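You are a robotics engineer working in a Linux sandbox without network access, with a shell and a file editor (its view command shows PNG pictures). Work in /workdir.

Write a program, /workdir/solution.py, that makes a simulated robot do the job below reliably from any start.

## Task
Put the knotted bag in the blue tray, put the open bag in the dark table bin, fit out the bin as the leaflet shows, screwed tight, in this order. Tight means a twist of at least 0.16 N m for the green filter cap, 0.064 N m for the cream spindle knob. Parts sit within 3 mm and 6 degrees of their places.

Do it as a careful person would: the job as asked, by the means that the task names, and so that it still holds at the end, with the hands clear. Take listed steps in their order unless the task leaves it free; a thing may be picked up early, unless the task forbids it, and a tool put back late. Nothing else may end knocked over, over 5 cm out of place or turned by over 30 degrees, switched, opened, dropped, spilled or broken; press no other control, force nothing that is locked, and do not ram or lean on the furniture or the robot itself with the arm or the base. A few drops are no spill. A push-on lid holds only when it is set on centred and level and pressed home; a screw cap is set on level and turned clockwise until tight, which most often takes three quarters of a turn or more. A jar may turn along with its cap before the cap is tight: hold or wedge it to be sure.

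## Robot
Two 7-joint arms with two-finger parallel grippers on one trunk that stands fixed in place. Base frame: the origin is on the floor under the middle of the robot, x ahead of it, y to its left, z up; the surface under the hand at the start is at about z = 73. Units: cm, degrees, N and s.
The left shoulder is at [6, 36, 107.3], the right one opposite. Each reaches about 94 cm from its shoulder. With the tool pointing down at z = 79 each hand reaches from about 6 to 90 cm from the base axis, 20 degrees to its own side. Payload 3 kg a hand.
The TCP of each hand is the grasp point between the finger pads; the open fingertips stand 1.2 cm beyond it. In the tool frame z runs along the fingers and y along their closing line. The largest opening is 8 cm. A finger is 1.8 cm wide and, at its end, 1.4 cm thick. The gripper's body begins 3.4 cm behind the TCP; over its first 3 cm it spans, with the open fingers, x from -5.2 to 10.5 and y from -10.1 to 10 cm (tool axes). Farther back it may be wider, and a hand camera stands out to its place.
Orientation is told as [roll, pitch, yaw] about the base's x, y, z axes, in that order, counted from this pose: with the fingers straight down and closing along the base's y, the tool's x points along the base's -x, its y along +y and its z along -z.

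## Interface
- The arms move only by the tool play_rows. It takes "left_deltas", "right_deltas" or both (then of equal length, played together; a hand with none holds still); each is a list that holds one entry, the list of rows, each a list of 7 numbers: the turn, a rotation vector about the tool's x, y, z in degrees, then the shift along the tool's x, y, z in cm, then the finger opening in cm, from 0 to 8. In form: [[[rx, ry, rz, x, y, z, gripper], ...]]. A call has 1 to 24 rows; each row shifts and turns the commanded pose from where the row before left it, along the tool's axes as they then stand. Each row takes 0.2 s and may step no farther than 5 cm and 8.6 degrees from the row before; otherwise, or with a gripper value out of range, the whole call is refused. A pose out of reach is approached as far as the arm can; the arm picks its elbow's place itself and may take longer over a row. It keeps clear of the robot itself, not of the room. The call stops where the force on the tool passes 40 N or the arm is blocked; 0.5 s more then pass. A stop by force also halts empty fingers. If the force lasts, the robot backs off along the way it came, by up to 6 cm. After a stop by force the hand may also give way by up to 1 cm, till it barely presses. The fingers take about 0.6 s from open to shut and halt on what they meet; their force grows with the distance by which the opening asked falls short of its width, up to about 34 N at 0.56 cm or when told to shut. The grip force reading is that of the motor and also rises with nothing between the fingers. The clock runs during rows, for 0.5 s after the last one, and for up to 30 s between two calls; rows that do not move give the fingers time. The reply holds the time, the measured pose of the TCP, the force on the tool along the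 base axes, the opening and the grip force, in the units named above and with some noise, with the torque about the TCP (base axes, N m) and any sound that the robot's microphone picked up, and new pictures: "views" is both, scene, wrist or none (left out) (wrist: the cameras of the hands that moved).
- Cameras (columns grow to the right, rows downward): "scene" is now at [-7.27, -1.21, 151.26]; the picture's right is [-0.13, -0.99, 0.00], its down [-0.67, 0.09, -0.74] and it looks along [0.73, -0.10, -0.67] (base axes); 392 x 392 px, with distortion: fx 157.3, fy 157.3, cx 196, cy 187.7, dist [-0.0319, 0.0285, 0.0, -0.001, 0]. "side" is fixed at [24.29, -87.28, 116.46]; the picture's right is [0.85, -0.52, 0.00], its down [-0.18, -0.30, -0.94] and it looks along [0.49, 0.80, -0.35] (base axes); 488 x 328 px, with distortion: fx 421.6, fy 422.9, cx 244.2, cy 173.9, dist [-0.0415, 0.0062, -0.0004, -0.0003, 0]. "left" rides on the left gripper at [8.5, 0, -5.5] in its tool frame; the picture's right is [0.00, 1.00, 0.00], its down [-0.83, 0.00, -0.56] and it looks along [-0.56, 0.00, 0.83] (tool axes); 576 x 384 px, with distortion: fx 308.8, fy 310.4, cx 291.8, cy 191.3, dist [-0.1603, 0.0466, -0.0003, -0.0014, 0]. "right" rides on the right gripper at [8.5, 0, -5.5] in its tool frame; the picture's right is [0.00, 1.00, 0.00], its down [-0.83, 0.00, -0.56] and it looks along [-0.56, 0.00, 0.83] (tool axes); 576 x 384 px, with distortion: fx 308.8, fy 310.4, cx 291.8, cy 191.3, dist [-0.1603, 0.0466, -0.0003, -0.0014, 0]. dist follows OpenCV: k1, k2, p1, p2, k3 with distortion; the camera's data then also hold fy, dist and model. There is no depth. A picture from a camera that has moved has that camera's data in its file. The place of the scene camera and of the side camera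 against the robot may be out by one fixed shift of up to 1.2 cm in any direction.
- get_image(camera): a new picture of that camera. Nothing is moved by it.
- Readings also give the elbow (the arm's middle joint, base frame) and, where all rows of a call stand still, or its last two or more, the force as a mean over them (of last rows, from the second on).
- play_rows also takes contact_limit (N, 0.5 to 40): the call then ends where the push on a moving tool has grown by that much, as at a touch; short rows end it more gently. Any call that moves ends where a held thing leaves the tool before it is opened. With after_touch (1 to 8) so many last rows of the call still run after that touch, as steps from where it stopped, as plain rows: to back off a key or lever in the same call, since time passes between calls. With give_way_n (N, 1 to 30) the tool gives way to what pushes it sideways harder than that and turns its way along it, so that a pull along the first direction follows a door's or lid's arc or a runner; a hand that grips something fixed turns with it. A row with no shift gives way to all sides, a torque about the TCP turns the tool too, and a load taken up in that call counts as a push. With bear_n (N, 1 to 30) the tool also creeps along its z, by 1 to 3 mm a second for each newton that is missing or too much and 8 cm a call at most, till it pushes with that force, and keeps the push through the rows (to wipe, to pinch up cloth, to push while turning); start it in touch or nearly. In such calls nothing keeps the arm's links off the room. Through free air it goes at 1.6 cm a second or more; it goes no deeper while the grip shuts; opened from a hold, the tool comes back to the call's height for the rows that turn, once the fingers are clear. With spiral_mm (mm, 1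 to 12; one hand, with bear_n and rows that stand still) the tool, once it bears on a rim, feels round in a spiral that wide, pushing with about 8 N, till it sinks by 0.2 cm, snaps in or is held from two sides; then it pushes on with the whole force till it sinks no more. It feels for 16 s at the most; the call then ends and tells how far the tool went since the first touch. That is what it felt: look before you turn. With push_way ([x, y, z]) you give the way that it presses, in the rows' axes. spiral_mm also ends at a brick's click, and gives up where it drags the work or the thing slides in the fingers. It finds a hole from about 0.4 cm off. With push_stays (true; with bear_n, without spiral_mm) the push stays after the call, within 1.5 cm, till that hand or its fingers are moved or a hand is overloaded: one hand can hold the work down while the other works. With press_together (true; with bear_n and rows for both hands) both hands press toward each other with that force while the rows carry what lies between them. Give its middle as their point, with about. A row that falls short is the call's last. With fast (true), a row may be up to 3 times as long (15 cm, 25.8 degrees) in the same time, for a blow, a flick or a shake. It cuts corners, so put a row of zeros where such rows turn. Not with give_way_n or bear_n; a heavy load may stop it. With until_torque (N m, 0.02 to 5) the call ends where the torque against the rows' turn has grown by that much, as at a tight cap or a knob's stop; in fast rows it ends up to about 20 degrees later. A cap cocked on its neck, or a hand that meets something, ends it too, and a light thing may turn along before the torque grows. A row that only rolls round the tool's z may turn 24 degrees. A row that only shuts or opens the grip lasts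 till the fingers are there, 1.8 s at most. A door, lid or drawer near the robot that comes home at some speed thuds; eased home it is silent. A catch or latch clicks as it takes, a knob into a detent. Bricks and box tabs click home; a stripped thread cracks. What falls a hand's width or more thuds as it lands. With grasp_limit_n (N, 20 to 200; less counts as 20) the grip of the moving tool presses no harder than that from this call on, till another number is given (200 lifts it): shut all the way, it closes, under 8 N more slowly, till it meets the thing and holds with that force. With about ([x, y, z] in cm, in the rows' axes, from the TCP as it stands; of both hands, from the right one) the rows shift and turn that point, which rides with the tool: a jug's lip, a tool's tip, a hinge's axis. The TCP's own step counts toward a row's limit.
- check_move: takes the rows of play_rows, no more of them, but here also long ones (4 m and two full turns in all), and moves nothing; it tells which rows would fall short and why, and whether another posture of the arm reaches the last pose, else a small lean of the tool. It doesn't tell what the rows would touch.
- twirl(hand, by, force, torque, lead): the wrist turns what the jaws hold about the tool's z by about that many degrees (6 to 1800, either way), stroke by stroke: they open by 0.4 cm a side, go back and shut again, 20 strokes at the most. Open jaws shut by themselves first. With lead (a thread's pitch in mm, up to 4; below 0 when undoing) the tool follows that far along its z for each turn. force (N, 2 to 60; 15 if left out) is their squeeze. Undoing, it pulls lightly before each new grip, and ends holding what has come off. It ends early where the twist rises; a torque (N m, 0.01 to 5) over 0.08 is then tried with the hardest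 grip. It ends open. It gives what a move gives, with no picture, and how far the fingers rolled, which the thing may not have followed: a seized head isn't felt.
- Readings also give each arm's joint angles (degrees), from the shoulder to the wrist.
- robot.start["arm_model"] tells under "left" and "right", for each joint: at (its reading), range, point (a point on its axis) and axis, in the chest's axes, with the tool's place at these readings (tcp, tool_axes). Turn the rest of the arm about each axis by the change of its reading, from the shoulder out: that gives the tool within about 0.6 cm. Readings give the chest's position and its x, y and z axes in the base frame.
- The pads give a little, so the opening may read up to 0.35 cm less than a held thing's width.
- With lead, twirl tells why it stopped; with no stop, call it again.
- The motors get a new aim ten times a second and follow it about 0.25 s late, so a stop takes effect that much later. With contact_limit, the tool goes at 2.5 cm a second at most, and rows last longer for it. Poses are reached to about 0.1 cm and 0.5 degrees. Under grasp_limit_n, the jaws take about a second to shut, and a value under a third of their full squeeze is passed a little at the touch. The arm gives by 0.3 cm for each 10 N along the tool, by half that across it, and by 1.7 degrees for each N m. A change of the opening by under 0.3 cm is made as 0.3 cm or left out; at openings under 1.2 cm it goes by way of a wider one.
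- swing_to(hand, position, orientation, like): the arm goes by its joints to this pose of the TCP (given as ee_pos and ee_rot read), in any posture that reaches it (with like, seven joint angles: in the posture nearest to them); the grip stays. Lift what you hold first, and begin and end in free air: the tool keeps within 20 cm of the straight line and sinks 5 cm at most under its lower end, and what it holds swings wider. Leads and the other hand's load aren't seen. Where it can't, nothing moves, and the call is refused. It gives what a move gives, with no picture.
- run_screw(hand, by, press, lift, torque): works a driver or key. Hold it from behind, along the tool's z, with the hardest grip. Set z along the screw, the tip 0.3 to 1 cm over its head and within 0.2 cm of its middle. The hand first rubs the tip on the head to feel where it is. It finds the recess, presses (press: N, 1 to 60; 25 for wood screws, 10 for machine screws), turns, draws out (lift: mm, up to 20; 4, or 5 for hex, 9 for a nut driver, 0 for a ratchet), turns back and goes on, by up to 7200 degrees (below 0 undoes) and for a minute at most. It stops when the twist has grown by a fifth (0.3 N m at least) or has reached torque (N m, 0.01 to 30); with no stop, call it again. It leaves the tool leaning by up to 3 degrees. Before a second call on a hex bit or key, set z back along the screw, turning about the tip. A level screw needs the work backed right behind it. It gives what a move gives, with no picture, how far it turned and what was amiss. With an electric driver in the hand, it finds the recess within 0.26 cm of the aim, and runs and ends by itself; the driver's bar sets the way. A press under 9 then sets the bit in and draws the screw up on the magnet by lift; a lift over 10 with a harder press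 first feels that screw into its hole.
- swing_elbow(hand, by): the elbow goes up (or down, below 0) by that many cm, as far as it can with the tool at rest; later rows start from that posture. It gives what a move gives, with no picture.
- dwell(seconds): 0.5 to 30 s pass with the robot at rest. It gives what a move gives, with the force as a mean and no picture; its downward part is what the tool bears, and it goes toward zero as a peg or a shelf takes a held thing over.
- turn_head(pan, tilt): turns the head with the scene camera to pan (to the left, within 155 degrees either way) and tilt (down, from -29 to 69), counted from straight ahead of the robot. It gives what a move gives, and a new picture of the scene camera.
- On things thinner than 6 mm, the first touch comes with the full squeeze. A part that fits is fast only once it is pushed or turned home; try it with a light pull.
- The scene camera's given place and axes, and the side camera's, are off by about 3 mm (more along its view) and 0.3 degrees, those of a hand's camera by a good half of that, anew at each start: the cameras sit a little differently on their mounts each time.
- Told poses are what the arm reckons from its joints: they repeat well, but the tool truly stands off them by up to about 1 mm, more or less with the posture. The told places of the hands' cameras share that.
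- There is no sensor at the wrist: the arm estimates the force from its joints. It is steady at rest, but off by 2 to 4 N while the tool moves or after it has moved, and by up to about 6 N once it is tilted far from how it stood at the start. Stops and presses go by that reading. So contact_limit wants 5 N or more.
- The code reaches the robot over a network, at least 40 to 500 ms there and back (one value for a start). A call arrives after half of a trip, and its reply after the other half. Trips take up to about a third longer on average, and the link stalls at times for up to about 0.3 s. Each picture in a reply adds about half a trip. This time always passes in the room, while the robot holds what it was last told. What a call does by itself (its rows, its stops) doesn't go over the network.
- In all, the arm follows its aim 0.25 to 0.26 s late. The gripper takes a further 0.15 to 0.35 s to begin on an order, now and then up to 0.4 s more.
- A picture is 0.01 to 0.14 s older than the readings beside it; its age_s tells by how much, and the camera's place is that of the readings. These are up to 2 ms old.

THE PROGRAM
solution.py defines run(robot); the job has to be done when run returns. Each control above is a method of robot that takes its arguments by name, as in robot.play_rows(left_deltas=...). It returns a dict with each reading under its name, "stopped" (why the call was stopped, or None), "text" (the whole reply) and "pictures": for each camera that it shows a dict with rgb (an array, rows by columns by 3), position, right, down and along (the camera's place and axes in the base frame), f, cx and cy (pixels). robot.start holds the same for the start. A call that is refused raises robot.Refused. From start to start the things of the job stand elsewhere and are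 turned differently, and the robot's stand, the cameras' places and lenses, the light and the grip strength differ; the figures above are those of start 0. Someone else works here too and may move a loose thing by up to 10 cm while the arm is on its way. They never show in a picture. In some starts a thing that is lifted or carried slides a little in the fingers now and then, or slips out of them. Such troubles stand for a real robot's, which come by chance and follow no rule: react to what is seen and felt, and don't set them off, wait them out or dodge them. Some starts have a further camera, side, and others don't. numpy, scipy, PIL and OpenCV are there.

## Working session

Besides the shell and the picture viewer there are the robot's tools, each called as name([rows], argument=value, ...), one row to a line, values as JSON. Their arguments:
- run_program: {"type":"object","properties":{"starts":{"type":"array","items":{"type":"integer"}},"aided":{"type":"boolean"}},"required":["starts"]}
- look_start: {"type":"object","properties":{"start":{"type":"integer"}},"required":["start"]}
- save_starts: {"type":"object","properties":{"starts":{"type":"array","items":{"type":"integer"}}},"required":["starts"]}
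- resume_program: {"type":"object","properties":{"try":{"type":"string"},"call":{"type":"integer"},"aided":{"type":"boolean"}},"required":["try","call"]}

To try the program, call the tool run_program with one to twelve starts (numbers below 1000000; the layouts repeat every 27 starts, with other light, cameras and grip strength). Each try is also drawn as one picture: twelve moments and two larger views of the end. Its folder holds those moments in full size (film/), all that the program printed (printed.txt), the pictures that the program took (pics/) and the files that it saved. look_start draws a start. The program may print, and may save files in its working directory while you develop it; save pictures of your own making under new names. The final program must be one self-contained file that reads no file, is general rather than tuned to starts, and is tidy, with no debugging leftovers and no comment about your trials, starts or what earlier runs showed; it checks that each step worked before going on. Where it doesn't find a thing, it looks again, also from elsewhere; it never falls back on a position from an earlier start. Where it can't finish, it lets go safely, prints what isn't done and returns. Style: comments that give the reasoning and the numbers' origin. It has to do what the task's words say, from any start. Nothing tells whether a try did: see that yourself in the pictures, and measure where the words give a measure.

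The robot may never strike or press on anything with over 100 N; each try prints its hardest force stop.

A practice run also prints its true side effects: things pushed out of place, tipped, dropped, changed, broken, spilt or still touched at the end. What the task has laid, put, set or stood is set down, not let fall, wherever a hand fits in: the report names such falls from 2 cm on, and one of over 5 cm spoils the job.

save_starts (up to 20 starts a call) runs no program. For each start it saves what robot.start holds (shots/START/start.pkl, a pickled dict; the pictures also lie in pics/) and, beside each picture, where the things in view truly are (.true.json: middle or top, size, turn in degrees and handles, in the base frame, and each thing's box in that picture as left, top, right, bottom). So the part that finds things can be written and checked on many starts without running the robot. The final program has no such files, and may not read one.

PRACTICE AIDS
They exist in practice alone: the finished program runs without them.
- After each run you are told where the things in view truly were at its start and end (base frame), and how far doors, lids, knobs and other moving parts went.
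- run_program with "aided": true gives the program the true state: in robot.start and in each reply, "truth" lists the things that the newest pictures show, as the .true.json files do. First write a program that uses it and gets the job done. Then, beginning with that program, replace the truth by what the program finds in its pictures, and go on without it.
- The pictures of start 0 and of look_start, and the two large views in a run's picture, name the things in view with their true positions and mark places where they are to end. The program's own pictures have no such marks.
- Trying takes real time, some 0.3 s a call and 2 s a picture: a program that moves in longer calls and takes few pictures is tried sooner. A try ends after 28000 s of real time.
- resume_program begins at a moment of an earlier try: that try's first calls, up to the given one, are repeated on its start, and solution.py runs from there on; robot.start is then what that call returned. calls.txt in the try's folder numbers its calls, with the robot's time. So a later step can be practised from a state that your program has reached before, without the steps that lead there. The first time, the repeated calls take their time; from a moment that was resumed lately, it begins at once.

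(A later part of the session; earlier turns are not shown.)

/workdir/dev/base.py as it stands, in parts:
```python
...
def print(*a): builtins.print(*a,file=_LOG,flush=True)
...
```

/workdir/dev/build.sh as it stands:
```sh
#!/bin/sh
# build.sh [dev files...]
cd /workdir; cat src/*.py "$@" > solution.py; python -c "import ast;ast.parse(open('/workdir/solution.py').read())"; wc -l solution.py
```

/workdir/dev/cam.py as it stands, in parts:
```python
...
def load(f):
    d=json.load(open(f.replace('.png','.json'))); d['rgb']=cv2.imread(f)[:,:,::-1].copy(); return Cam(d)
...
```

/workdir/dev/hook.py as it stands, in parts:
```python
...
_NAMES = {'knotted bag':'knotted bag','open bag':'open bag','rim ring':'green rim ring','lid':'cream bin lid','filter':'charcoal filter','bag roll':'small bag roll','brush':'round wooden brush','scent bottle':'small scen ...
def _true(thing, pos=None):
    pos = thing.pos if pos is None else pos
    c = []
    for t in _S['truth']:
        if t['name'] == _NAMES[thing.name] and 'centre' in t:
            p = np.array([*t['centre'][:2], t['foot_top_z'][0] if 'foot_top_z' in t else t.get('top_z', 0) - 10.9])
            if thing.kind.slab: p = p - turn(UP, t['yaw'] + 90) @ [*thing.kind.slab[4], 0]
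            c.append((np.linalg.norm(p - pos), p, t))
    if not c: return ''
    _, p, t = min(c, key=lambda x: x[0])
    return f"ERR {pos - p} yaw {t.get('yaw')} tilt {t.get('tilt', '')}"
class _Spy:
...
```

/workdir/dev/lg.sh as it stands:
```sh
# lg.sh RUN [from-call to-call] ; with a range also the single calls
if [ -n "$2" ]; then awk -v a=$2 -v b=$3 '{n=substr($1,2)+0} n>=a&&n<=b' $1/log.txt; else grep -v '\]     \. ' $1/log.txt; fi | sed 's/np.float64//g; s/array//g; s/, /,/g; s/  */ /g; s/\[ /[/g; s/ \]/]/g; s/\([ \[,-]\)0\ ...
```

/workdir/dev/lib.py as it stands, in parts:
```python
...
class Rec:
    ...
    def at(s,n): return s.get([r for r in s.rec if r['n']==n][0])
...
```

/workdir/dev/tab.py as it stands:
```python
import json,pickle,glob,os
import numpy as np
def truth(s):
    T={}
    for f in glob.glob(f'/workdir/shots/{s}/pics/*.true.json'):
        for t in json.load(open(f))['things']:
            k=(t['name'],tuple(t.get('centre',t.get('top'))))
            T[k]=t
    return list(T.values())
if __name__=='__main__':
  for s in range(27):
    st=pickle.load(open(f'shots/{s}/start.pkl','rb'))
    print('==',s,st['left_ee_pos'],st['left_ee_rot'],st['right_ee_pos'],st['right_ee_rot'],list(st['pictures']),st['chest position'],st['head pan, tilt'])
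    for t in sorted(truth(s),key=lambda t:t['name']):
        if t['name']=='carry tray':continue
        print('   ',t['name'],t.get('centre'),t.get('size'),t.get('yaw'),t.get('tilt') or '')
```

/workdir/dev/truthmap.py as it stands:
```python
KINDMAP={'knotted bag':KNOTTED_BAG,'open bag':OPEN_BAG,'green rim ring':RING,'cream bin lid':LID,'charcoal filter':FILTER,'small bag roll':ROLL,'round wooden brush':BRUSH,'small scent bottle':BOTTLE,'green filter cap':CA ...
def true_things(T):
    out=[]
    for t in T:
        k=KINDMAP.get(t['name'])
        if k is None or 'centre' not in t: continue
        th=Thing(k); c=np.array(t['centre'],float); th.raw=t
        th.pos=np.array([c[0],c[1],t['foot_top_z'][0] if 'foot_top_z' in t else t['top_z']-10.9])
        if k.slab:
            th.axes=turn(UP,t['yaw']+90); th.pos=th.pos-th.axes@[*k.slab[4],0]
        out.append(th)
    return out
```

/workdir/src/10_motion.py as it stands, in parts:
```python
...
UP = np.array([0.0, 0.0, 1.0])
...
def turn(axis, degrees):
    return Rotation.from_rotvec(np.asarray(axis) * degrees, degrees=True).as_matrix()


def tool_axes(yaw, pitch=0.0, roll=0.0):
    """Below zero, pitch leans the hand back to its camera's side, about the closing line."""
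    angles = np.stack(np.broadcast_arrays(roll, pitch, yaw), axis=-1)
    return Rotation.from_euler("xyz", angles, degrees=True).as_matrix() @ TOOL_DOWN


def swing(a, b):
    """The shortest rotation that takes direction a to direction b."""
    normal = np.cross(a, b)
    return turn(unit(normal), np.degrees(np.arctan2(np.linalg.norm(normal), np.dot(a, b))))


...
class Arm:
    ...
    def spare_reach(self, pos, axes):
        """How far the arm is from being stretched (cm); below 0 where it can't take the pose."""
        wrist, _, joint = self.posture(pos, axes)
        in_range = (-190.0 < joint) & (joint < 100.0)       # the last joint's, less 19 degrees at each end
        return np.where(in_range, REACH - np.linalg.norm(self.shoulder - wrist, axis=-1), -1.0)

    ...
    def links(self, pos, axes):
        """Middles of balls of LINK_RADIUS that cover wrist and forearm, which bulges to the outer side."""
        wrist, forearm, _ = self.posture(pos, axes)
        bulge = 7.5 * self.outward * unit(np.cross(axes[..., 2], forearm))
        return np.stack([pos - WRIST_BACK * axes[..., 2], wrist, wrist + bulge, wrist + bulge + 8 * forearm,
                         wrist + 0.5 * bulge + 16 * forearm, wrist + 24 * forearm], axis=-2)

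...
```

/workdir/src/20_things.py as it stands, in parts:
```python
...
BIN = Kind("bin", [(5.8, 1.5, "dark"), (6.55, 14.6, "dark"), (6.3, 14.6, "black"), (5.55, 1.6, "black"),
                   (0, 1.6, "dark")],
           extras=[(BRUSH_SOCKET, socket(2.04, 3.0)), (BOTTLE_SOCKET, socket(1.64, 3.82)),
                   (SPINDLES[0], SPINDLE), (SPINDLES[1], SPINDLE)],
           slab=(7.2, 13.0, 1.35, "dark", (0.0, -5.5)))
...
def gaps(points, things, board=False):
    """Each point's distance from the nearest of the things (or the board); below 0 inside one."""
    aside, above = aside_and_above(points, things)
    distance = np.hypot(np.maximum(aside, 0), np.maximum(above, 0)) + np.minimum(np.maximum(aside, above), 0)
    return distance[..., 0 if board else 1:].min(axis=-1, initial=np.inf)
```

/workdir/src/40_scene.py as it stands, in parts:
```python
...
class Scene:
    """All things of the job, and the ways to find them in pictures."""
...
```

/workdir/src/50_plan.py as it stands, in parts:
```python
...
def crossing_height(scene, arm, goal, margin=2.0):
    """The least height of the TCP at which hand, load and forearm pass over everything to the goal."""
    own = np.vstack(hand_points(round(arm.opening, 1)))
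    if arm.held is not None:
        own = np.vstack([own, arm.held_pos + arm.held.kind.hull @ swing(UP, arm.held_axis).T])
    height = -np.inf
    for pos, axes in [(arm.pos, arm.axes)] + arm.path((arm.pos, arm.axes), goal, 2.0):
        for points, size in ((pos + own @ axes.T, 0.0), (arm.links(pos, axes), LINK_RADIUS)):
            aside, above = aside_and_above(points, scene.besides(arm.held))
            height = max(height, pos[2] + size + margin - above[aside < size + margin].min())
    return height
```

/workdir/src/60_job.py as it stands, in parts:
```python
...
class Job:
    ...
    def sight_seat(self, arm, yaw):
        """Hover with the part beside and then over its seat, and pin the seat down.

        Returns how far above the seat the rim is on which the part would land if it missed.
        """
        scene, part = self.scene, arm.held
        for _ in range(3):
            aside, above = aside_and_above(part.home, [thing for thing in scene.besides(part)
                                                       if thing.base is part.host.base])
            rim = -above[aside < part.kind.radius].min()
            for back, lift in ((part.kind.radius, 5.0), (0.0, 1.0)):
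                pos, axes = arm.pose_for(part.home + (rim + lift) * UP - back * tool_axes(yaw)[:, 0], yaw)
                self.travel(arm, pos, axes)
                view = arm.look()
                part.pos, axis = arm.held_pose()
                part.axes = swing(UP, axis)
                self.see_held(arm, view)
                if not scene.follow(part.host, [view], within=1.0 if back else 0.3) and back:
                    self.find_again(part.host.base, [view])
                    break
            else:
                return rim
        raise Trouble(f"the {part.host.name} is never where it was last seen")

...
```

View /workdir/runs/010_start0/pics/076_left.png

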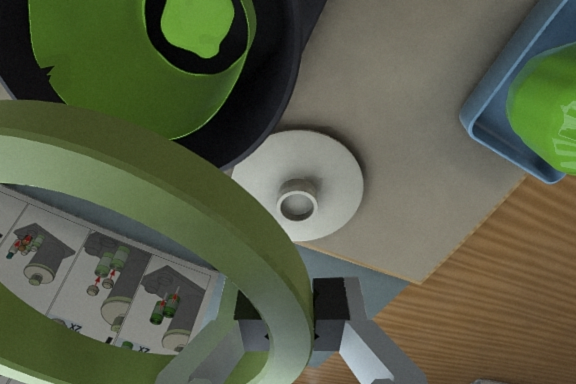

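```bash
cd /workdir && python - <<'E'
import re
s=open('src/60_job.py').read()
s=s.replace("for back, lift in ((part.kind.radius, 5.0), (0.0, 1.0)):","for back, lift in ((0.0 if part.kind.grip_radius else min(part.kind.radius, 3.0), 6.0), (0.0, 1.0)):")
open('src/60_job.py','w').write(s)
h=open('dev/hook.py').read()
h=h.replace("""def _true(thing, pos=None):
    pos = thing.pos if pos is None else pos
""","""def _true(thing, pos=None, raw=False):
    pos = thing.pos if pos is None else pos
""").replace("""    return f"ERR {pos""","""    if raw: return p, t
    return f"ERR {pos""")
open('dev/hook.py','w').write(h)
open('dev/cheat.py','w').write('''
_fit = Scene.fit
def _cheat(s, t, v, pos, axes, *a, **k):
    r = _fit(s, t, v, pos, axes, *a, **k); q = _true(t, pos, True)
    if q and _S.get('step', 0) >= 2 and np.linalg.norm(q[0] - pos) < 2:
        return 1.0, q[0], turn(UP, q[1]['yaw'] + 90) if t.kind is BIN else np.eye(3)
    return r
Scene.fit = _cheat
''')
E
sh dev/build.sh dev/hook.py dev/cheat.py; python - <<'E'
import pickle
d=pickle.load(open('/workdir/runs/010_start0/views.pkl','rb'))
for t in d['rec'][3]['truth']: print({k:v for k,v in t.items() if k!='box' and k!='boxes'})
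E
```

```text
1252 solution.py
{'name': 'knotted bag', 'centre': [73.1, -6.5, 83.8], 'size': [9.2, 9.2, 16.6], 'yaw': -90.0, 'tilt': 0, 'foot_top_z': [75.5, 92.1]}
{'name': 'carry tray', 'top': [65.6, 22.2, 74.3], 'size': [11.6, 11.6], 'yaw': -90.0}
{'name': 'open bag', 'centre': [65.6, 8.0, 78.6], 'corners': [[62.3, 4.6, 84.8], [69.4, 4.2, 84.7], [69.0, 11.4, 84.8], [61.9, 11.7, 84.7]], 'top_z': 84.8}
{'name': 'dark table bin', 'top': [73.1, -6.5, 75.5], 'size': [8.0, 8.0], 'yaw': -90.0}
{'name': 'green rim ring', 'centre': [81.9, 28.6, 75.0], 'size': [13.9, 13.9, 2.2], 'yaw': -84.0, 'tilt': 0, 'foot_top_z': [73.9, 76.1]}
{'name': 'cream bin lid', 'centre': [85.1, 6.3, 75.7], 'size': [13.4, 13.4, 3.6], 'yaw': -90.0, 'tilt': 0, 'foot_top_z': [73.9, 77.5]}
{'name': 'charcoal filter', 'centre': [60.9, -24.8, 75.0], 'size': [3.0, 3.0, 2.2], 'yaw': 73.0, 'tilt': 0, 'foot_top_z': [73.9, 76.1]}
{'name': 'small bag roll', 'centre': [75.6, -30.0, 77.0], 'size': [3.5, 3.5, 6.2], 'yaw': -90.0, 'tilt': 0, 'foot_top_z': [73.9, 80.1]}
{'name': 'small bag roll', 'centre': [75.6, -38.0, 77.0], 'size': [3.5, 3.5, 6.2], 'yaw': -90.0, 'tilt': 0, 'foot_top_z': [73.9, 80.1]}
{'name': 'round wooden brush', 'centre': [62.9, -50.0, 77.7], 'size': [3.9, 3.9, 7.7], 'yaw': 50.0, 'tilt': 0, 'foot_top_z': [73.9, 81.6]}
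{'name': 'small scent bottle', 'centre': [74.6, -46.0, 78.8], 'size': [3.2, 3.2, 9.8], 'yaw': -90.0, 'tilt': 0, 'foot_top_z': [73.9, 83.7]}
{'name': 'green filter cap', 'centre': [62.6, -38.0, 75.2], 'size': [4.9, 4.9, 2.7], 'yaw': -90.0, 'tilt': 0, 'foot_top_z': [73.9, 76.6]}
{'name': 'cream spindle knob', 'centre': [85.0, -24.3, 74.8], 'size': [2.8, 2.8, 1.9], 'yaw': 111.0, 'tilt': 0, 'foot_top_z': [73.9, 75.8]}
{'name': 'cream spindle knob', 'centre': [81.7, -49.4, 74.8], 'size': [2.8, 2.8, 1.9], 'yaw': -124.0, 'tilt': 0, 'foot_top_z': [73.9, 75.8]}
{'name': 'blue tray', 'centre': [65.6, 22.2, 75.6], 'size': [13.0, 13.0, 3.5], 'yaw': -90.0, 'tilt': 0, 'foot_top_z': [73.9, 77.4]}
{'name': 'dark table bin', 'centre': [73.1, -12.0, 81.2], 'size': [26.0, 14.4, 14.6], 'yaw': -90.0, 'tilt': 0, 'foot_top_z': [73.9, 88.5]}
```

run_program(starts=[4], aided=true)

```text
start 4: the program ran to its end; ended at 58 s after 23 calls; force stops 0; side effects: full bag is still touched; picture: runs/011_start4/film.png
truly, at the start (base frame, cm): knotted bag middle [73.1, 3.5, 83.8], turned -90.0 degrees; carry tray top [65.6, 32.2, 74.3], turned -90.0 degrees; open bag middle [65.6, 18.0, 78.6]; green rim ring middle [86.6, 41.3, 74.8], turned -41.0 degrees; cream bin lid middle [85.1, 16.3, 75.7], turned -90.0 degrees; charcoal filter middle [66.0, -19.7, 75.0], turned 164.0 degrees; small bag roll middle [56.7, -18.5, 77.0], turned 144.0 degrees; small bag roll middle [75.6, -28.0, 77.0], turned -90.0 degrees; round wooden brush middle [68.1, -40.3, 77.7], turned -101.0 degrees; small scent bottle middle [74.6, -36.0, 78.8], turned -90.0 degrees; green filter cap middle [62.6, -28.0, 75.2], turned -90.0 degrees; cream spindle knob middle [71.5, -19.1, 74.8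], turned -176.0 degrees; cream spindle knob middle [68.6, -28.0, 74.8], turned -90.0 degrees; blue tray middle [65.6, 32.2, 75.6], turned -90.0 degrees; dark table bin middle [73.1, -2.0, 81.2], turned -90.0 degrees; beige work board middle [74.1, -1.5, 73.4], turned -90.0 degrees
truly, at the end (base frame, cm): knotted bag middle [72.5, 3.7, 111.9], turned -90.0 degrees; carry tray top [65.6, 32.2, 74.3], turned -90.0 degrees; open bag middle [65.6, 18.0, 78.6]; dark table bin top [73.1, 3.5, 75.5], turned -90.0 degrees; green rim ring middle [86.6, 41.3, 74.8], turned -41.0 degrees; cream bin lid middle [85.1, 16.3, 75.7], turned -90.0 degrees; charcoal filter middle [66.0, -19.7, 75.0], turned 164.0 degrees; small bag roll middle [56.7, -18.5, 77.0], turned 144.0 degrees; small bag roll middle [75.6, -28.0, 77.0], turned -90.0 degrees; round wooden brush middle [68.1, -40.3, 77.7], turned -101.0 degrees; small scent bottle middle [74.6, -36.0, 78.8], turned -90.0 degrees; green filter cap middle [62.6, -28.0, 75.2], turned -90.0 degrees; cream spindle knob middle [71.5, -19.1, 74.8], turned -176.0 degrees; cream spindle knob middle [68.6, -28.0, 74.8], turned -90.0 degrees; dark table bin middle [73.1, -2.0, 81.2], turned -90.0 degrees; beige work board middle [74.1, -1.5, 73.4], turned -90.0 degrees
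CRASH
```

```bash
cd /workdir && sh dev/lg.sh runs/011_start4 12 30 | cut -c1-260; tail -5 runs/011_start4/log.txt
```

```text
[12 38s] . l 11 [72.88 3.41 97.31] [.4 .2 .3] F [.8 3.5 -.8] T [-.45,.05,.0] w 8.0
[13 39s] . l 1 [72.87 3.39 97.3] [.3 .2 .2] F [.8 2.6 -1.2] T [-.24,.1,-.15] w 8.0 views=wrist
[13 39s] fit bin 1 merit .51 edges .67 [73.15 3.46 73.9] d [.22 .13 .] axis [. . 1.] yaw .0 ERR [.05 -.04 .] yaw -90.0 tilt 0
[14 42s] . l 7 [73.22 3.42 93.97] [. . -.1] F [-.5 .7 1.5] T [-.09,-.17,.02] w 5.8 contact=8.0
[15 43s] . l 1 [73.22 3.43 93.98] [. . -.1] F [-.5 .5 1.6] T [-.07,-.18,.02] w 5.8 views=wrist
[15 43s] fit bin 1 merit .37 edges .69 [73.13 3.45 73.9] d [-.03 -.01 .] axis [. . 1.] yaw .1 ERR [.03 -.05 .] yaw -90.0 tilt 0
[15 43s] fit bin 2 merit .37 edges .66 [73.14 3.45 73.9] d [.01 . .] axis [. . 1.] yaw .1 ERR [.04 -.05 .] yaw -90.0 tilt 0
[16 46s] . l 10 [73.14 3.42 89.42] [. . -.1] F [-1.3 1.3 1.6] T [-.22,-.19,.06] w 5.8 contact=8.0
[17 49s] . l 1 [73.15 3.42 89.46] [. . -.1] F [-1.3 1.7 2.1] T [-.25,-.17,.06] w 2.2 grasp_l=20
[17 49s] sight_seat
[18 52s] . l 16 [72.9 3.62 116.2] [. -.1 -.2] F [1.7 1.8 -3.1] T [-.16,.03,-.17] w 1.77 left hand out of reach,approached as far as the arm can: row 14 (row 14: the arm is stretched; short by .8 cm an
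[19 53s] . l 3 [72.84 3.61 116.94] [-.1 -.6 -.1] F [1.6 .2 -2.3] T [.04,.16,-.14] w 1.77 left hand out of reach,approached as far as the arm can: row 1 (row 1: the arm is stretched; short by .9 cm and
[20 54s] . l 3 [72.72 3.62 117.15] [-.1 -.6 -.1] F [1.6 .3 -2.3] T [-.06,.06,-.23] w 1.77 left hand out of reach,approached as far as the arm can: row 1 (row 1: the arm is stretched; short by 1.2 cm a
[21 55s] . l 2 [72.68 3.74 117.29] [-.1 -.5 -.1] F [1.6 1.9 -1.8] T [-.13,.18,-.16] w 1.77 left hand out of reach,approached as far as the arm can: row 1 (row 1: the arm is stretched; short by 1.8 cm 
[22 56s] . l 2 [72.59 3.68 117.47] [-.1 -.6 -.1] F [1.7 1.4 -2.7] T [-.2,.37,-.07] w 1.77 left hand out of reach,approached as far as the arm can: row 1 (row 1: the arm is stretched; short by 1.7 cm a
[23 58s] . l 2 [72.53 3.71 117.56] [-.1 -.6 -.1] F [.7 1.9 -.8] T [-.14,.0,-.21] w 1.77 left hand out of reach,approached as far as the arm can: row 1 (row 1: the arm is stretched; short by 1.6 cm and
[23 58s] TROUBLE the left hand does not get to its place
[23 58s] **k); _S['dt'] = time.process_time() - t0
[23 58s] END cpu 18
  File "solution.py", line 162, in settle
    raise Trouble(f"the {self.side} hand does not get to its place")
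<run_path>.Trouble: the left hand does not get to its place

[23 58s] END cpu 18
```

```bash
cd /workdir && python - <<'E'
s=open('src/50_plan.py').read()
s=s.replace("arm.held.kind.hull @ swing(UP, arm.held_axis).T])","-arm.held.kind.hull @ swing(-UP, arm.held_axis).T])").replace("arm.held_pos + -arm","arm.held_pos - arm")
open('src/50_plan.py','w').write(s)
E
grep -n "held_pos" src/50_plan.py; sh dev/build.sh dev/hook.py dev/cheat.py
```

```text
108:        own = np.vstack([own, arm.held_pos - arm.held.kind.hull @ swing(-UP, arm.held_axis).T])
1252 solution.py
```

run_program(starts=[6], aided=true)

```text
start 6: the program ran to its end; ended at 151 s after 74 calls; force stops 0; side effects: none; picture: runs/012_start6/film.png
truly, at the start (base frame, cm): knotted bag middle [73.1, 3.5, 83.8], turned -90.0 degrees; carry tray top [65.6, 32.2, 74.3], turned -90.0 degrees; open bag middle [65.6, 18.0, 78.6]; green rim ring middle [83.6, 31.7, 75.0], turned -90.0 degrees; cream bin lid middle [85.1, 16.3, 75.7], turned -90.0 degrees; charcoal filter middle [73.9, -18.0, 75.0], turned -98.0 degrees; small bag roll middle [57.2, -17.8, 77.0], turned 140.0 degrees; small bag roll middle [75.6, -28.0, 77.0], turned -90.0 degrees; round wooden brush middle [63.3, -40.6, 77.7], turned 171.0 degrees; small scent bottle middle [71.0, -32.6, 78.8], turned -1.0 degrees; green filter cap middle [62.6, -28.0, 75.2], turned -90.0 degrees; cream spindle knob middle [68.6, -20.0, 74.8], turned -90.0 degrees; cream spindle knob middle [76.3, -40.5, 74.8], turned 57.0 degrees; blue tray middle [65.6, 32.2, 75.6], turned -90.0 degrees; dark table bin middle [73.1, -2.0, 81.2], turned -90.0 degrees; beige work board middle [74.1, -1.5, 73.4], turned -90.0 degrees
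truly, at the end (base frame, cm): knotted bag middle [66.7, 31.8, 82.6], turned -92.0 degrees; carry tray top [65.6, 32.2, 74.3], turned -90.0 degrees; open bag middle [73.6, 2.6, 80.3]; dark table bin top [73.1, 3.5, 75.5], turned -90.0 degrees; green rim ring middle [73.1, 3.4, 88.8], turned -92.0 degrees; cream bin lid middle [85.1, 16.3, 75.7], turned -90.0 degrees; charcoal filter middle [73.9, -18.0, 75.0], turned -98.0 degrees; small bag roll middle [57.2, -17.8, 77.0], turned 140.0 degrees; small bag roll middle [75.6, -28.0, 77.0], turned -90.0 degrees; round wooden brush middle [63.3, -40.6, 77.7], turned 171.0 degrees; small scent bottle middle [71.0, -32.6, 78.8], turned -1.0 degrees; green filter cap middle [62.6, -28.0, 75.2], turned -90.0 degrees; cream spindle knob middle [68.6, -20.0, 74.8], turned -90.0 degrees; cream spindle knob middle [76.3, -40.5, 74.8], turned 57.0 degrees; dark table bin middle [73.1, -2.0, 81.2], turned -90.0 degrees; beige work board middle [74.1, -1.5, 73.4], turned -90.0 degrees
CRASH
```

```bash
cd /workdir && sh dev/lg.sh runs/012_start6 45 80 | cut -c1-220; tail -5 runs/012_start6/log.txt
```

```text
[45 97s] . l 1 [71.52 6. 85.76] [-.2 .1 30.2] F [.8 -.5 .8] T [-.01,.04,.09] w 1.18 grasp_l=200
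[45 97s] leave open bag
[46 98s] . l 4 [71.51 6.04 89.73] [-.2 .2 30.2] F [-.2 -1.8 -.8] T [.17,.0,.0] w 1.18
[47 100s] . l 2 [71.54 6.04 93.74] [-.3 .1 30.2] F [. -.9 .4] T [.18,-.02,-.09] w 7.99
[48 101s] . l 1 [71.54 6.04 93.73] [-.3 .1 30.2] F [. -.9 .4] T [.18,-.03,-.09] w 7.99 views=wrist
[48 101s] fit open bag 1 merit .45 edges .36 [73.36 2.81 75.5] d [.3 -.71 .] axis [. . 1.] yaw .0 ERR [-.24 .21 .] yaw None tilt 
[48 101s] STEP rim ring
[48 101s] grip rim ring left [.05,.0,1.0,4.4,5.0,5.0] 1.4s
[49 105s] . l 12 [82.97 37.88 91.83] [.1 .3 5.1] F [.9 -2.5 .2] T [.32,-.01,-.05] w 7.99
[50 107s] . l 3 [82.9 37.89 87.77] [. . 4.5] F [-.5 -.8 .9] T [.09,-.11,-.05] w 7.99
[51 108s] . l 1 [82.92 37.9 87.81] [. -.1 4.6] F [-.7 -.6 .5] T [.07,-.15,-.07] w 7.99 views=wrist
[51 108s] fit rim ring 1 merit .51 edges .52 [83.7 31.59 73.56] d [.24 -.09 -.34] axis [-.03 . 1.] yaw -.0 ERR [.1 -.11 -.34] yaw -90.0 tilt 0
[52 112s] . l 20 [83.22 37.93 78.06] [. . 5.1] F [.2 -2.4 1.] T [.27,-.05,.24] w 4.4 contact=8.0
[53 113s] . l 1 [83.22 37.93 78.07] [. . 5.1] F [.3 -2.3 .9] T [.27,-.04,.24] w 4.4 views=wrist
[53 113s] fit rim ring 1 merit .32 edges .53 [83.71 31.61 73.87] d [.11 -.09 -.03] axis [. .01 1.] yaw -.0 ERR [.11 -.09 -.03] yaw -90.0 tilt 0
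[53 113s] fit rim ring 2 merit .28 edges .39 [83.65 31.67 73.79] d [.05 -.03 -.11] axis [-.01 .01 1.] yaw .0 ERR [.05 -.03 -.11] yaw -90.0 tilt 0
[54 116s] . l 6 [83.03 37.93 75.49] [. . 5.1] F [.7 -.5 1.4] T [-.01,.07,.05] w 4.4 contact=8.0
[55 117s] . l 1 [83.04 37.93 75.51] [-.1 . 5.1] F [.9 -.6 1.8] T [-.08,.09,.08] w 1.29 grasp_l=200
[55 117s] insert
[55 117s] sight_seat
[56 120s] . l 9 [82.97 37.94 92.13] [. . 5.1] F [-.4 -2.3 -.8] T [.2,-.04,-.02] w 1.29
[57 123s] . l 16 [72.52 9.67 96.12] [.1 . 5.1] F [-.5 -1.3 .4] T [.1,.06,-.01] w 1.29
[58 124s] . l 1 [72.5 9.66 96.13] [. . 5.1] F [-.6 -1.8 .8] T [.14,.04,.05] w 1.29 views=wrist
[58 124s] held rim ring [-. -6.25 1.62] [. -. -1.] -> (([.06,-6.25, 1.76]),([.01,-. ,-1.]),(0.41818181818181815)) ERR [.26 -.06 .11] yaw -92.0 tilt 1
[58 124s] fit bin 1 merit .39 edges .68 [73.07 3.5 73.9] d [.01 -.02 .] axis [. . 1.] yaw .1 ERR [-.03 . .] yaw -90.0 tilt 0
[59 126s] . l 3 [72.5 9.74 92.17] [. -.1 5.1] F [-.6 -1.7 1.] T [.23,-.08,.12] w 1.29
[60 126s] . l 1 [72.51 9.75 91.05] [. -.1 4.6] F [-.3 -1.8 1.7] T [.19,-.1,.09] w 1.29
[61 127s] . l 1 [72.51 9.76 91.07] [. -.1 4.6] F [-.3 -1.8 1.5] T [.19,-.11,.09] w 1.29 views=wrist
[61 127s] held rim ring [-. -6.25 1.62] [. -. -1.] -> (([.02,-6.25, 1.83]),([.01, . ,-1.]),(0.415929203539823)) ERR [.22 .03 .15] yaw -93.0 tilt 1
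[61 127s] fit bin 1 merit .32 edges .70 [73.08 3.52 73.9] d [-.02 .02 .] axis [. . 1.] yaw .0 ERR [-.02 .02 .] yaw -90.0 tilt 0
[62 128s] . l 1 [72.56 9.75 90.52] [.1 -.1 5.1] F [-.2 -.9 .5] T [.01,.02,.12] w 1.29
[63 131s] . l 9 [72.65 9.68 89.3] [-.4 -.1 5.] F [-.8 -2.1 1.6] T [-.07,-.02,.01] w 1.29 contact=6.0 TOUCH
[64 134s] . l 15 [72.63 9.73 89.29] [-.5 -.3 5.] F [.1 -1.9 1.4] T [-.02,-.09,.08] w 1.29 contact=22.0 TOUCH
[65 136s] . l 1 [72.57 9.7 89.23] [.1 .1 4.9] F [.6 -1.5 .3] T [.12,.13,-.06] w 2.29 grasp_l=200
[65 136s] leave rim ring
[66 137s] . l 4 [72.53 9.77 93.25] [.1 .1 4.9] F [.4 -1.7 -.7] T [.22,-.11,-.16] w 2.29
[67 138s] . l 2 [72.6 9.71 97.25] [. -.1 5.] F [.9 -.9 .4] T [.08,.13,-.09] w 7.99
[68 139s] . l 1 [72.6 9.71 97.22] [. -.1 5.] F [.7 -.8 .4] T [.08,.13,-.09] w 7.99 views=wrist
[68 139s] fit rim ring 1 merit .23 edges .45 [72.99 3.46 87.7] d [-.11 -.04 .] axis [. . 1.] yaw .0 ERR [-.01 -.04 .] yaw -92.0 tilt 0
[68 139s] STEP lid
[68 139s] grip lid left [.25,-15.0,.0,6.7,15.0,15.0] .6s
[69 141s] . l 5 [84.91 16.39 93.16] [. -14.7 15.2] F [-1.1 -1.9 .7] T [.17,-.09,.01] w 7.99
[70 143s] . l 4 [84.93 16.41 87.88] [-.1 -15.1 14.7] F [-.5 -2.3 .4] T [.22,.01,.02] w 7.99
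[71 144s] . l 1 [84.93 16.4 87.92] [-.1 -15.1 14.7] F [-.5 -2. -.1] T [.17,.0,.02] w 7.99 views=wrist
[71 144s] fit lid 1 merit .40 edges .75 [85.06 16.31 73.9] d [.14 -.09 .] axis [. . 1.] yaw .0 ERR [-.04 .01 .] yaw -90.0 tilt 0
[72 148s] . l 17 [85.01 16.34 79.64] [-.1 -15.1 15.2] F [.3 -1.5 1.6] T [.04,.16,-.02] w 6.7 contact=8.0
[73 149s] . l 1 [85.01 16.35 79.64] [-.1 -15.1 15.2] F [.3 -1.5 1.6] T [.04,.16,-.03] w 6.7 views=wrist
[73 149s] fit lid 1 merit .46 edges .71 [85.09 16.3 73.9] d [-.01 -. .] axis [. . 1.] yaw .0 ERR [-.01 -. .] yaw -90.0 tilt 0
[73 149s] fit lid 2 merit .42 edges .72 [85.07 16.31 73.9] d [-.03 .01 .] axis [. . 1.] yaw .0 ERR [-.03 .01 .] yaw -90.0 tilt 0
[74 151s] . l 5 [85.16 16.28 78.1] [.1 -14.7 15.2] F [.5 -1. .6] T [-.07,.05,-.01] w 6.7 contact=8.0 the left forearm leant on something,up to 32 N stops so far: 1 stopped in row 5 (left hand): the ar
[74 151s] TROUBLE the left hand met something on its way down
[74 151s] Traceback (most recent call last):
[74 151s] END cpu 27
  File "solution.py", line 1048, in descend
    raise Trouble(f"the {arm.side} hand met something on its way down")
<run_path>.Trouble: the left hand met something on its way down

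[74 151s] END cpu 27
```

```bash
cd /workdir && grep "^\[74" runs/012_start6/log.txt | head -1; ls runs/012_start6/film; tail -3 runs/012_start6/calls.txt | cut -c1-900
```

```text
[74 151s]     . l 5 [85.16 16.28 78.1 ] [  0.1 -14.7  15.2] F [ 0.5 -1.   0.6] T [-0.07, 0.05, -0.01] w 6.7 contact=8.0 the left forearm leant on something, up to 32 N stops so far: 1 stopped in row 5 (left hand): the arm was blocked; the commanded pose is now the measured one
00_0s.png
01_11s.png
02_40s.png
03_52s.png
04_63s.png
05_75s.png
06_87s.png
07_98s.png
08_113s.png
09_127s.png
10_143s.png
11_151s.png
72 148.1 s play_rows
73 148.9 s play_rows
74 150.9 s play_rows
```

View /workdir/runs/012_start6/film.png

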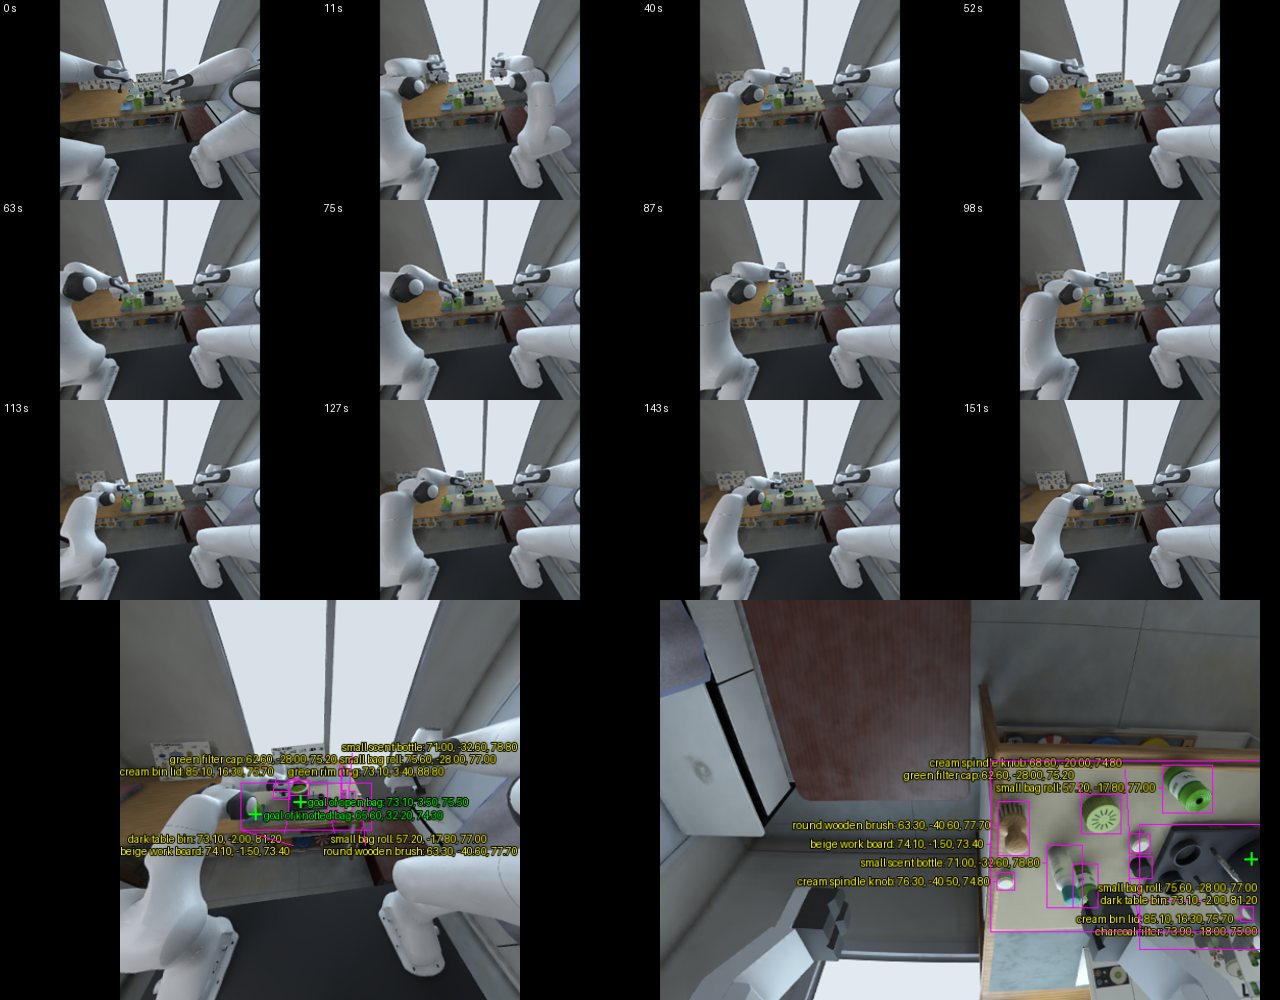

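```bash
cd /workdir/dev && cat > t10.py <<'E'
from lib import *
R=Rec('012_start6'); r,a,sc,part,v=R.at(73)
pos=np.array([85.16,16.28,78.1]); ax=tool_axes(15.2,-14.7,.1)
L=a.links(pos,ax); print(L)
for t in (sc.knotted_bag,sc.bin,sc.ring): print(t.name,t.pos,gaps(L,[t])-5.5)
sc.knotted_bag.pos=np.array([66.7,31.8,74.3]); print(gaps(L,[sc.knotted_bag])-5.5)
print(a.spare_reach(pos,ax)); print(R.R.start['arm_model']['left'])
E
python t10.py; sh lg.sh ../runs/012_start6 16 30 | cut -c1-200
```

```text
[[ 80.1   14.87  98.12]
 [ 72.22  18.37  96.38]
 [ 74.91  25.28  97.54]
 [ 68.59  26.96 102.15]
 [ 60.92  25.19 106.18]
 [ 53.26  23.42 110.2 ]]
knotted bag [65.83 32.2  74.3 ] [16.32  8.95  6.16  6.54 11.26 18.1 ]
bin [73.1  3.5 73.9] [ 6.28  5.98 12.27 16.57 19.96 25.09]
rim ring [73.1  3.5 87.7] [ 4.96  4.79 11.27 15.43 18.74 23.86]
[15.51  8.3   5.42  6.32 11.35 18.39]
1.7123580828837959
{'at': [4.76, -3.57, 7.07, 123.82, 0.51, 59.72, 11.54], 'range': [[-164.0, 164.0], [-99.0, 99.0], [-164.0, 164.0], [6.0, 174.0], [-164.0, 164.0], [-33.0, 179.0], [-209.0, 119.0]], 'point': [[6.0, 36.0, 0.0], [6.0, 36.0, 0.0], [4.04, 36.16, 31.54], [12.1, 34.47, 32.05], [48.65, 26.92, 19.82], [48.65, 26.92, 19.82], [57.27, 25.16, 9.12]], 'axis': [[0.0, 0.0, -1.0], [0.083, 0.9966, 0.0], [0.0621, -0.0052, -0.9981], [0.2047, 0.9788, 0.0077], [-0.8462, 0.173, 0.5041], [0.2003, 0.9797, -0.0001], [-0.0001, 0.0001, 1.0]], 'slides': [False, False, False, False, False, False, False], 'tcp': [57.27, 25.16, -0.88], 'tool_axes': [[-1.0, 0.0003, -0.0001], [0.0003, 1.0, -0.0001], [0.0001, -0.0001, -1.0]]}
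[16 44s] . l 10 [73.09 3.5 89.46] [.1 . -.2] F [-.7 -1.2 1.6] T [.13,-.04,.1] w 5.81 contact=8.0
[17 46s] . l 1 [73.05 3.52 89.46] [-.4 . -.2] F [-.5 -1.4 1.6] T [.11,-.06,.06] w 2.18 grasp_l=20
[17 46s] sight_seat
[18 49s] . l 8 [73.07 3.52 104.46] [-.3 . -.3] F [.6 -1.9 -1.5] T [.17,-.04,-.09] w 1.78
[19 52s] . l 15 [68.35 32.1 104.6] [.2 .2 .2] F [.3 -1.6 -.8] T [.19,-.04,.0] w 1.78
[20 54s] . l 5 [68.47 32.25 97.34] [.2 -.2 .1] F [.8 -1.8 -.1] T [.16,.02,.1] w 1.78
[21 55s] . l 1 [68.47 32.26 97.34] [.2 -.2 .1] F [.7 -1.7 -.2] T [.15,.02,.1] w 1.78 views=wrist
[21 55s] held knotted bag [. . 13.96] [. -. -1.] -> (([.02,-. ,14.27]),([.01, . ,-1.]),(0.25806451612903225)) ERR [.02 .01 .08] yaw -90.0 tilt 0
[21 55s] fit tray 1 merit .77 edges .93 [65.95 32.2 73.9] d [.5 -.04 .] axis [. . 1.] yaw .1 ERR [.35 . .] yaw -90.0 tilt 0
[22 56s] . l 3 [65.96 32.2 93.47] [-.3 -.1 .2] F [.6 -.6 -.9] T [.03,-.01,-.04] w 1.78
[23 57s] . l 1 [65.91 32.21 92.42] [.1 .3 -.2] F [.2 -2.4 -.7] T [.17,-.01,.01] w 1.78
[24 58s] . l 1 [65.92 32.26 92.4] [. .3 -.2] F [.1 -2.3 -.9] T [.2,-.05,.02] w 1.78 views=wrist
[24 58s] held knotted bag [. . 13.96] [. -. -1.] -> (([-.03, . ,14.38]),([-.02,-. ,-1.]),(0.21367521367521367)) ERR [-.05 -.04 .04] yaw -90.0 tilt 0
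[24 58s] fit tray 1 merit .94 edges .95 [65.83 32.2 73.9] d [-.12 -. .] axis [. . 1.] yaw .2 ERR [.23 . .] yaw -90.0 tilt 0
[25 61s] . l 12 [65.98 32.23 89.45] [. .3 -.2] F [-.2 -2.1 .1] T [.11,-.01,.12] w 1.78 contact=6.0
[26 63s] . l 1 [65.99 32.22 89.41] [. .3 -.2] F [-.2 -2.1 1.2] T [.11,-.01,.12] w 6.03 grasp_l=200
[26 63s] leave knotted bag
[27 64s] . l 4 [65.93 32.24 93.42] [. .3 -.2] F [.7 -1. -.9] T [.09,.0,-.12] w 6.03
[28 66s] . l 2 [65.92 32.22 97.44] [. .3 -.2] F [-.6 -1.3 -1.3] T [.12,-.11,-.01] w 7.99
[29 67s] . l 1 [65.92 32.22 97.42] [. .3 -.2] F [-.6 -1.3 -1.3] T [.11,-.12,-.01] w 7.99 views=wrist
[29 67s] fit knotted bag 1 merit .42 edges .44 [66.52 31.82 74.3] d [.69 -.39 .] axis [. . 1.] yaw .0 ERR [-.18 .02 .] yaw -92.0 tilt 0
[29 67s] STEP open bag
[29 67s] grip open bag left [.69,.0,1.0,3.3,30.0,30.0] 1.1s
[30 70s] . l 5 [63.03 22.4 93.94] [. -.3 30.] F [.5 .2 .1] T [-.11,.09,-.01] w 7.99
```

```bash
cd /workdir && cp solution.py v/sol_bak.py && cat > solution.py <<'E'
def run(robot):
    s=robot.start
    print(s['left_joint angles'], s['left_elbow'], s['left_ee_pos'], s['left_ee_rot'])
    print({k:s['arm_model']['left'][k] for k in ('at',)} if 'arm_model' in s else None)
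    r=robot.turn_head(pan=15,tilt=40)
    r=robot.swing_elbow(hand='left',by=10)
    print(r['left_joint angles'], r['left_elbow'], r['text'][-400:])
    robot.get_image(camera='scene')
E
```

```text
(no output)
```

resume_program(try="012_start6", call=73)

```text
start 6: the program ran to its end; ended at 152 s after 3 calls; force stops 0; side effects: none; picture: runs/013_start6/film.png
truly, at the start (base frame, cm): knotted bag middle [73.1, 3.5, 83.8], turned -90.0 degrees; carry tray top [65.6, 32.2, 74.3], turned -90.0 degrees; open bag middle [65.6, 18.0, 78.6]; green rim ring middle [83.6, 31.7, 75.0], turned -90.0 degrees; cream bin lid middle [85.1, 16.3, 75.7], turned -90.0 degrees; charcoal filter middle [73.9, -18.0, 75.0], turned -98.0 degrees; small bag roll middle [57.2, -17.8, 77.0], turned 140.0 degrees; small bag roll middle [75.6, -28.0, 77.0], turned -90.0 degrees; round wooden brush middle [63.3, -40.6, 77.7], turned 171.0 degrees; small scent bottle middle [71.0, -32.6, 78.8], turned -1.0 degrees; green filter cap middle [62.6, -28.0, 75.2], turned -90.0 degrees; cream spindle knob middle [68.6, -20.0, 74.8], turned -90.0 degrees; cream spindle knob middle [76.3, -40.5, 74.8], turned 57.0 degrees; blue tray middle [65.6, 32.2, 75.6], turned -90.0 degrees; dark table bin middle [73.1, -2.0, 81.2], turned -90.0 degrees; beige work board middle [74.1, -1.5, 73.4], turned -90.0 degrees
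truly, at the end (base frame, cm): knotted bag middle [66.7, 31.8, 82.6], turned -92.0 degrees; carry tray top [65.6, 32.2, 74.3], turned -90.0 degrees; open bag middle [73.6, 2.6, 80.3]; dark table bin top [73.1, 3.5, 75.5], turned -90.0 degrees; green rim ring middle [73.0, 3.5, 88.8], turned -92.0 degrees; cream bin lid middle [85.1, 16.3, 75.7], turned -90.0 degrees; charcoal filter middle [73.9, -18.0, 75.0], turned -98.0 degrees; small bag roll middle [57.2, -17.8, 77.0], turned 140.0 degrees; small bag roll middle [75.6, -28.0, 77.0], turned -90.0 degrees; round wooden brush middle [63.3, -40.6, 77.7], turned 171.0 degrees; small scent bottle middle [71.0, -32.6, 78.8], turned -1.0 degrees; green filter cap middle [62.6, -28.0, 75.2], turned -90.0 degrees; cream spindle knob middle [68.6, -20.0, 74.8], turned -90.0 degrees; cream spindle knob middle [76.3, -40.5, 74.8], turned 57.0 degrees; dark table bin middle [73.1, -2.0, 81.2], turned -90.0 degrees; beige work board middle [74.1, -1.5, 73.4], turned -90.0 degrees
[14.6, 64.8, 0.6, 60.5, -11.9, 42.1, 38.0] [36.97, 27.8, 113.32] [85.0, 16.33, 79.66] [-0.1, -15.1, 15.2]
{'at': [4.76, -3.57, 7.07, 123.82, 0.51, 59.72, 11.54]}
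[14.6, 64.8, 0.6, 60.5, -11.9, 42.1, 38.0] [36.97, 27.8, 113.32] 46.96, 104.89]
right_ee_rot: [0.2, -0.1, -0.3]
right_ft_force: [-0.7, 0.2, -0.1]
right_wrist_torque: [0.01, -0.09, -0.01]
right_gripper_width: 7.99
right_grip_force: 0.2
right_joint angles: [-4.0, -23.9, -11.3, 146.4, -5.2, 57.2, -11.3]
right_elbow: [0.5, -37.2, 139.49]
chest position: [-0.0, -0.01, 107.3]
chest axes: [[1.0, 0.0, 0.0], [0.0, 1.0, 0.0], [0.0, 0.0, 1.0]]
head pan, tilt: [14.9, 39.9]
```

```bash
cd /workdir && ls runs/013_start6/pics; python - <<'E'
import cv2,glob
f=sorted(glob.glob('runs/013_start6/pics/*scene.png'))[-1]
a=cv2.imread(f)[110:260,120:300]; b=cv2.imread('runs/012_start6/film/11_151s.png'); print(b.shape)
cv2.imwrite('v/a.png',cv2.resize(a,None,fx=5,fy=5,interpolation=cv2.INTER_CUBIC))
E
```

```text
094_left.json
094_left.png
095_scene.json
095_scene.png
097_scene.json
097_scene.png
(400, 640, 3)
```

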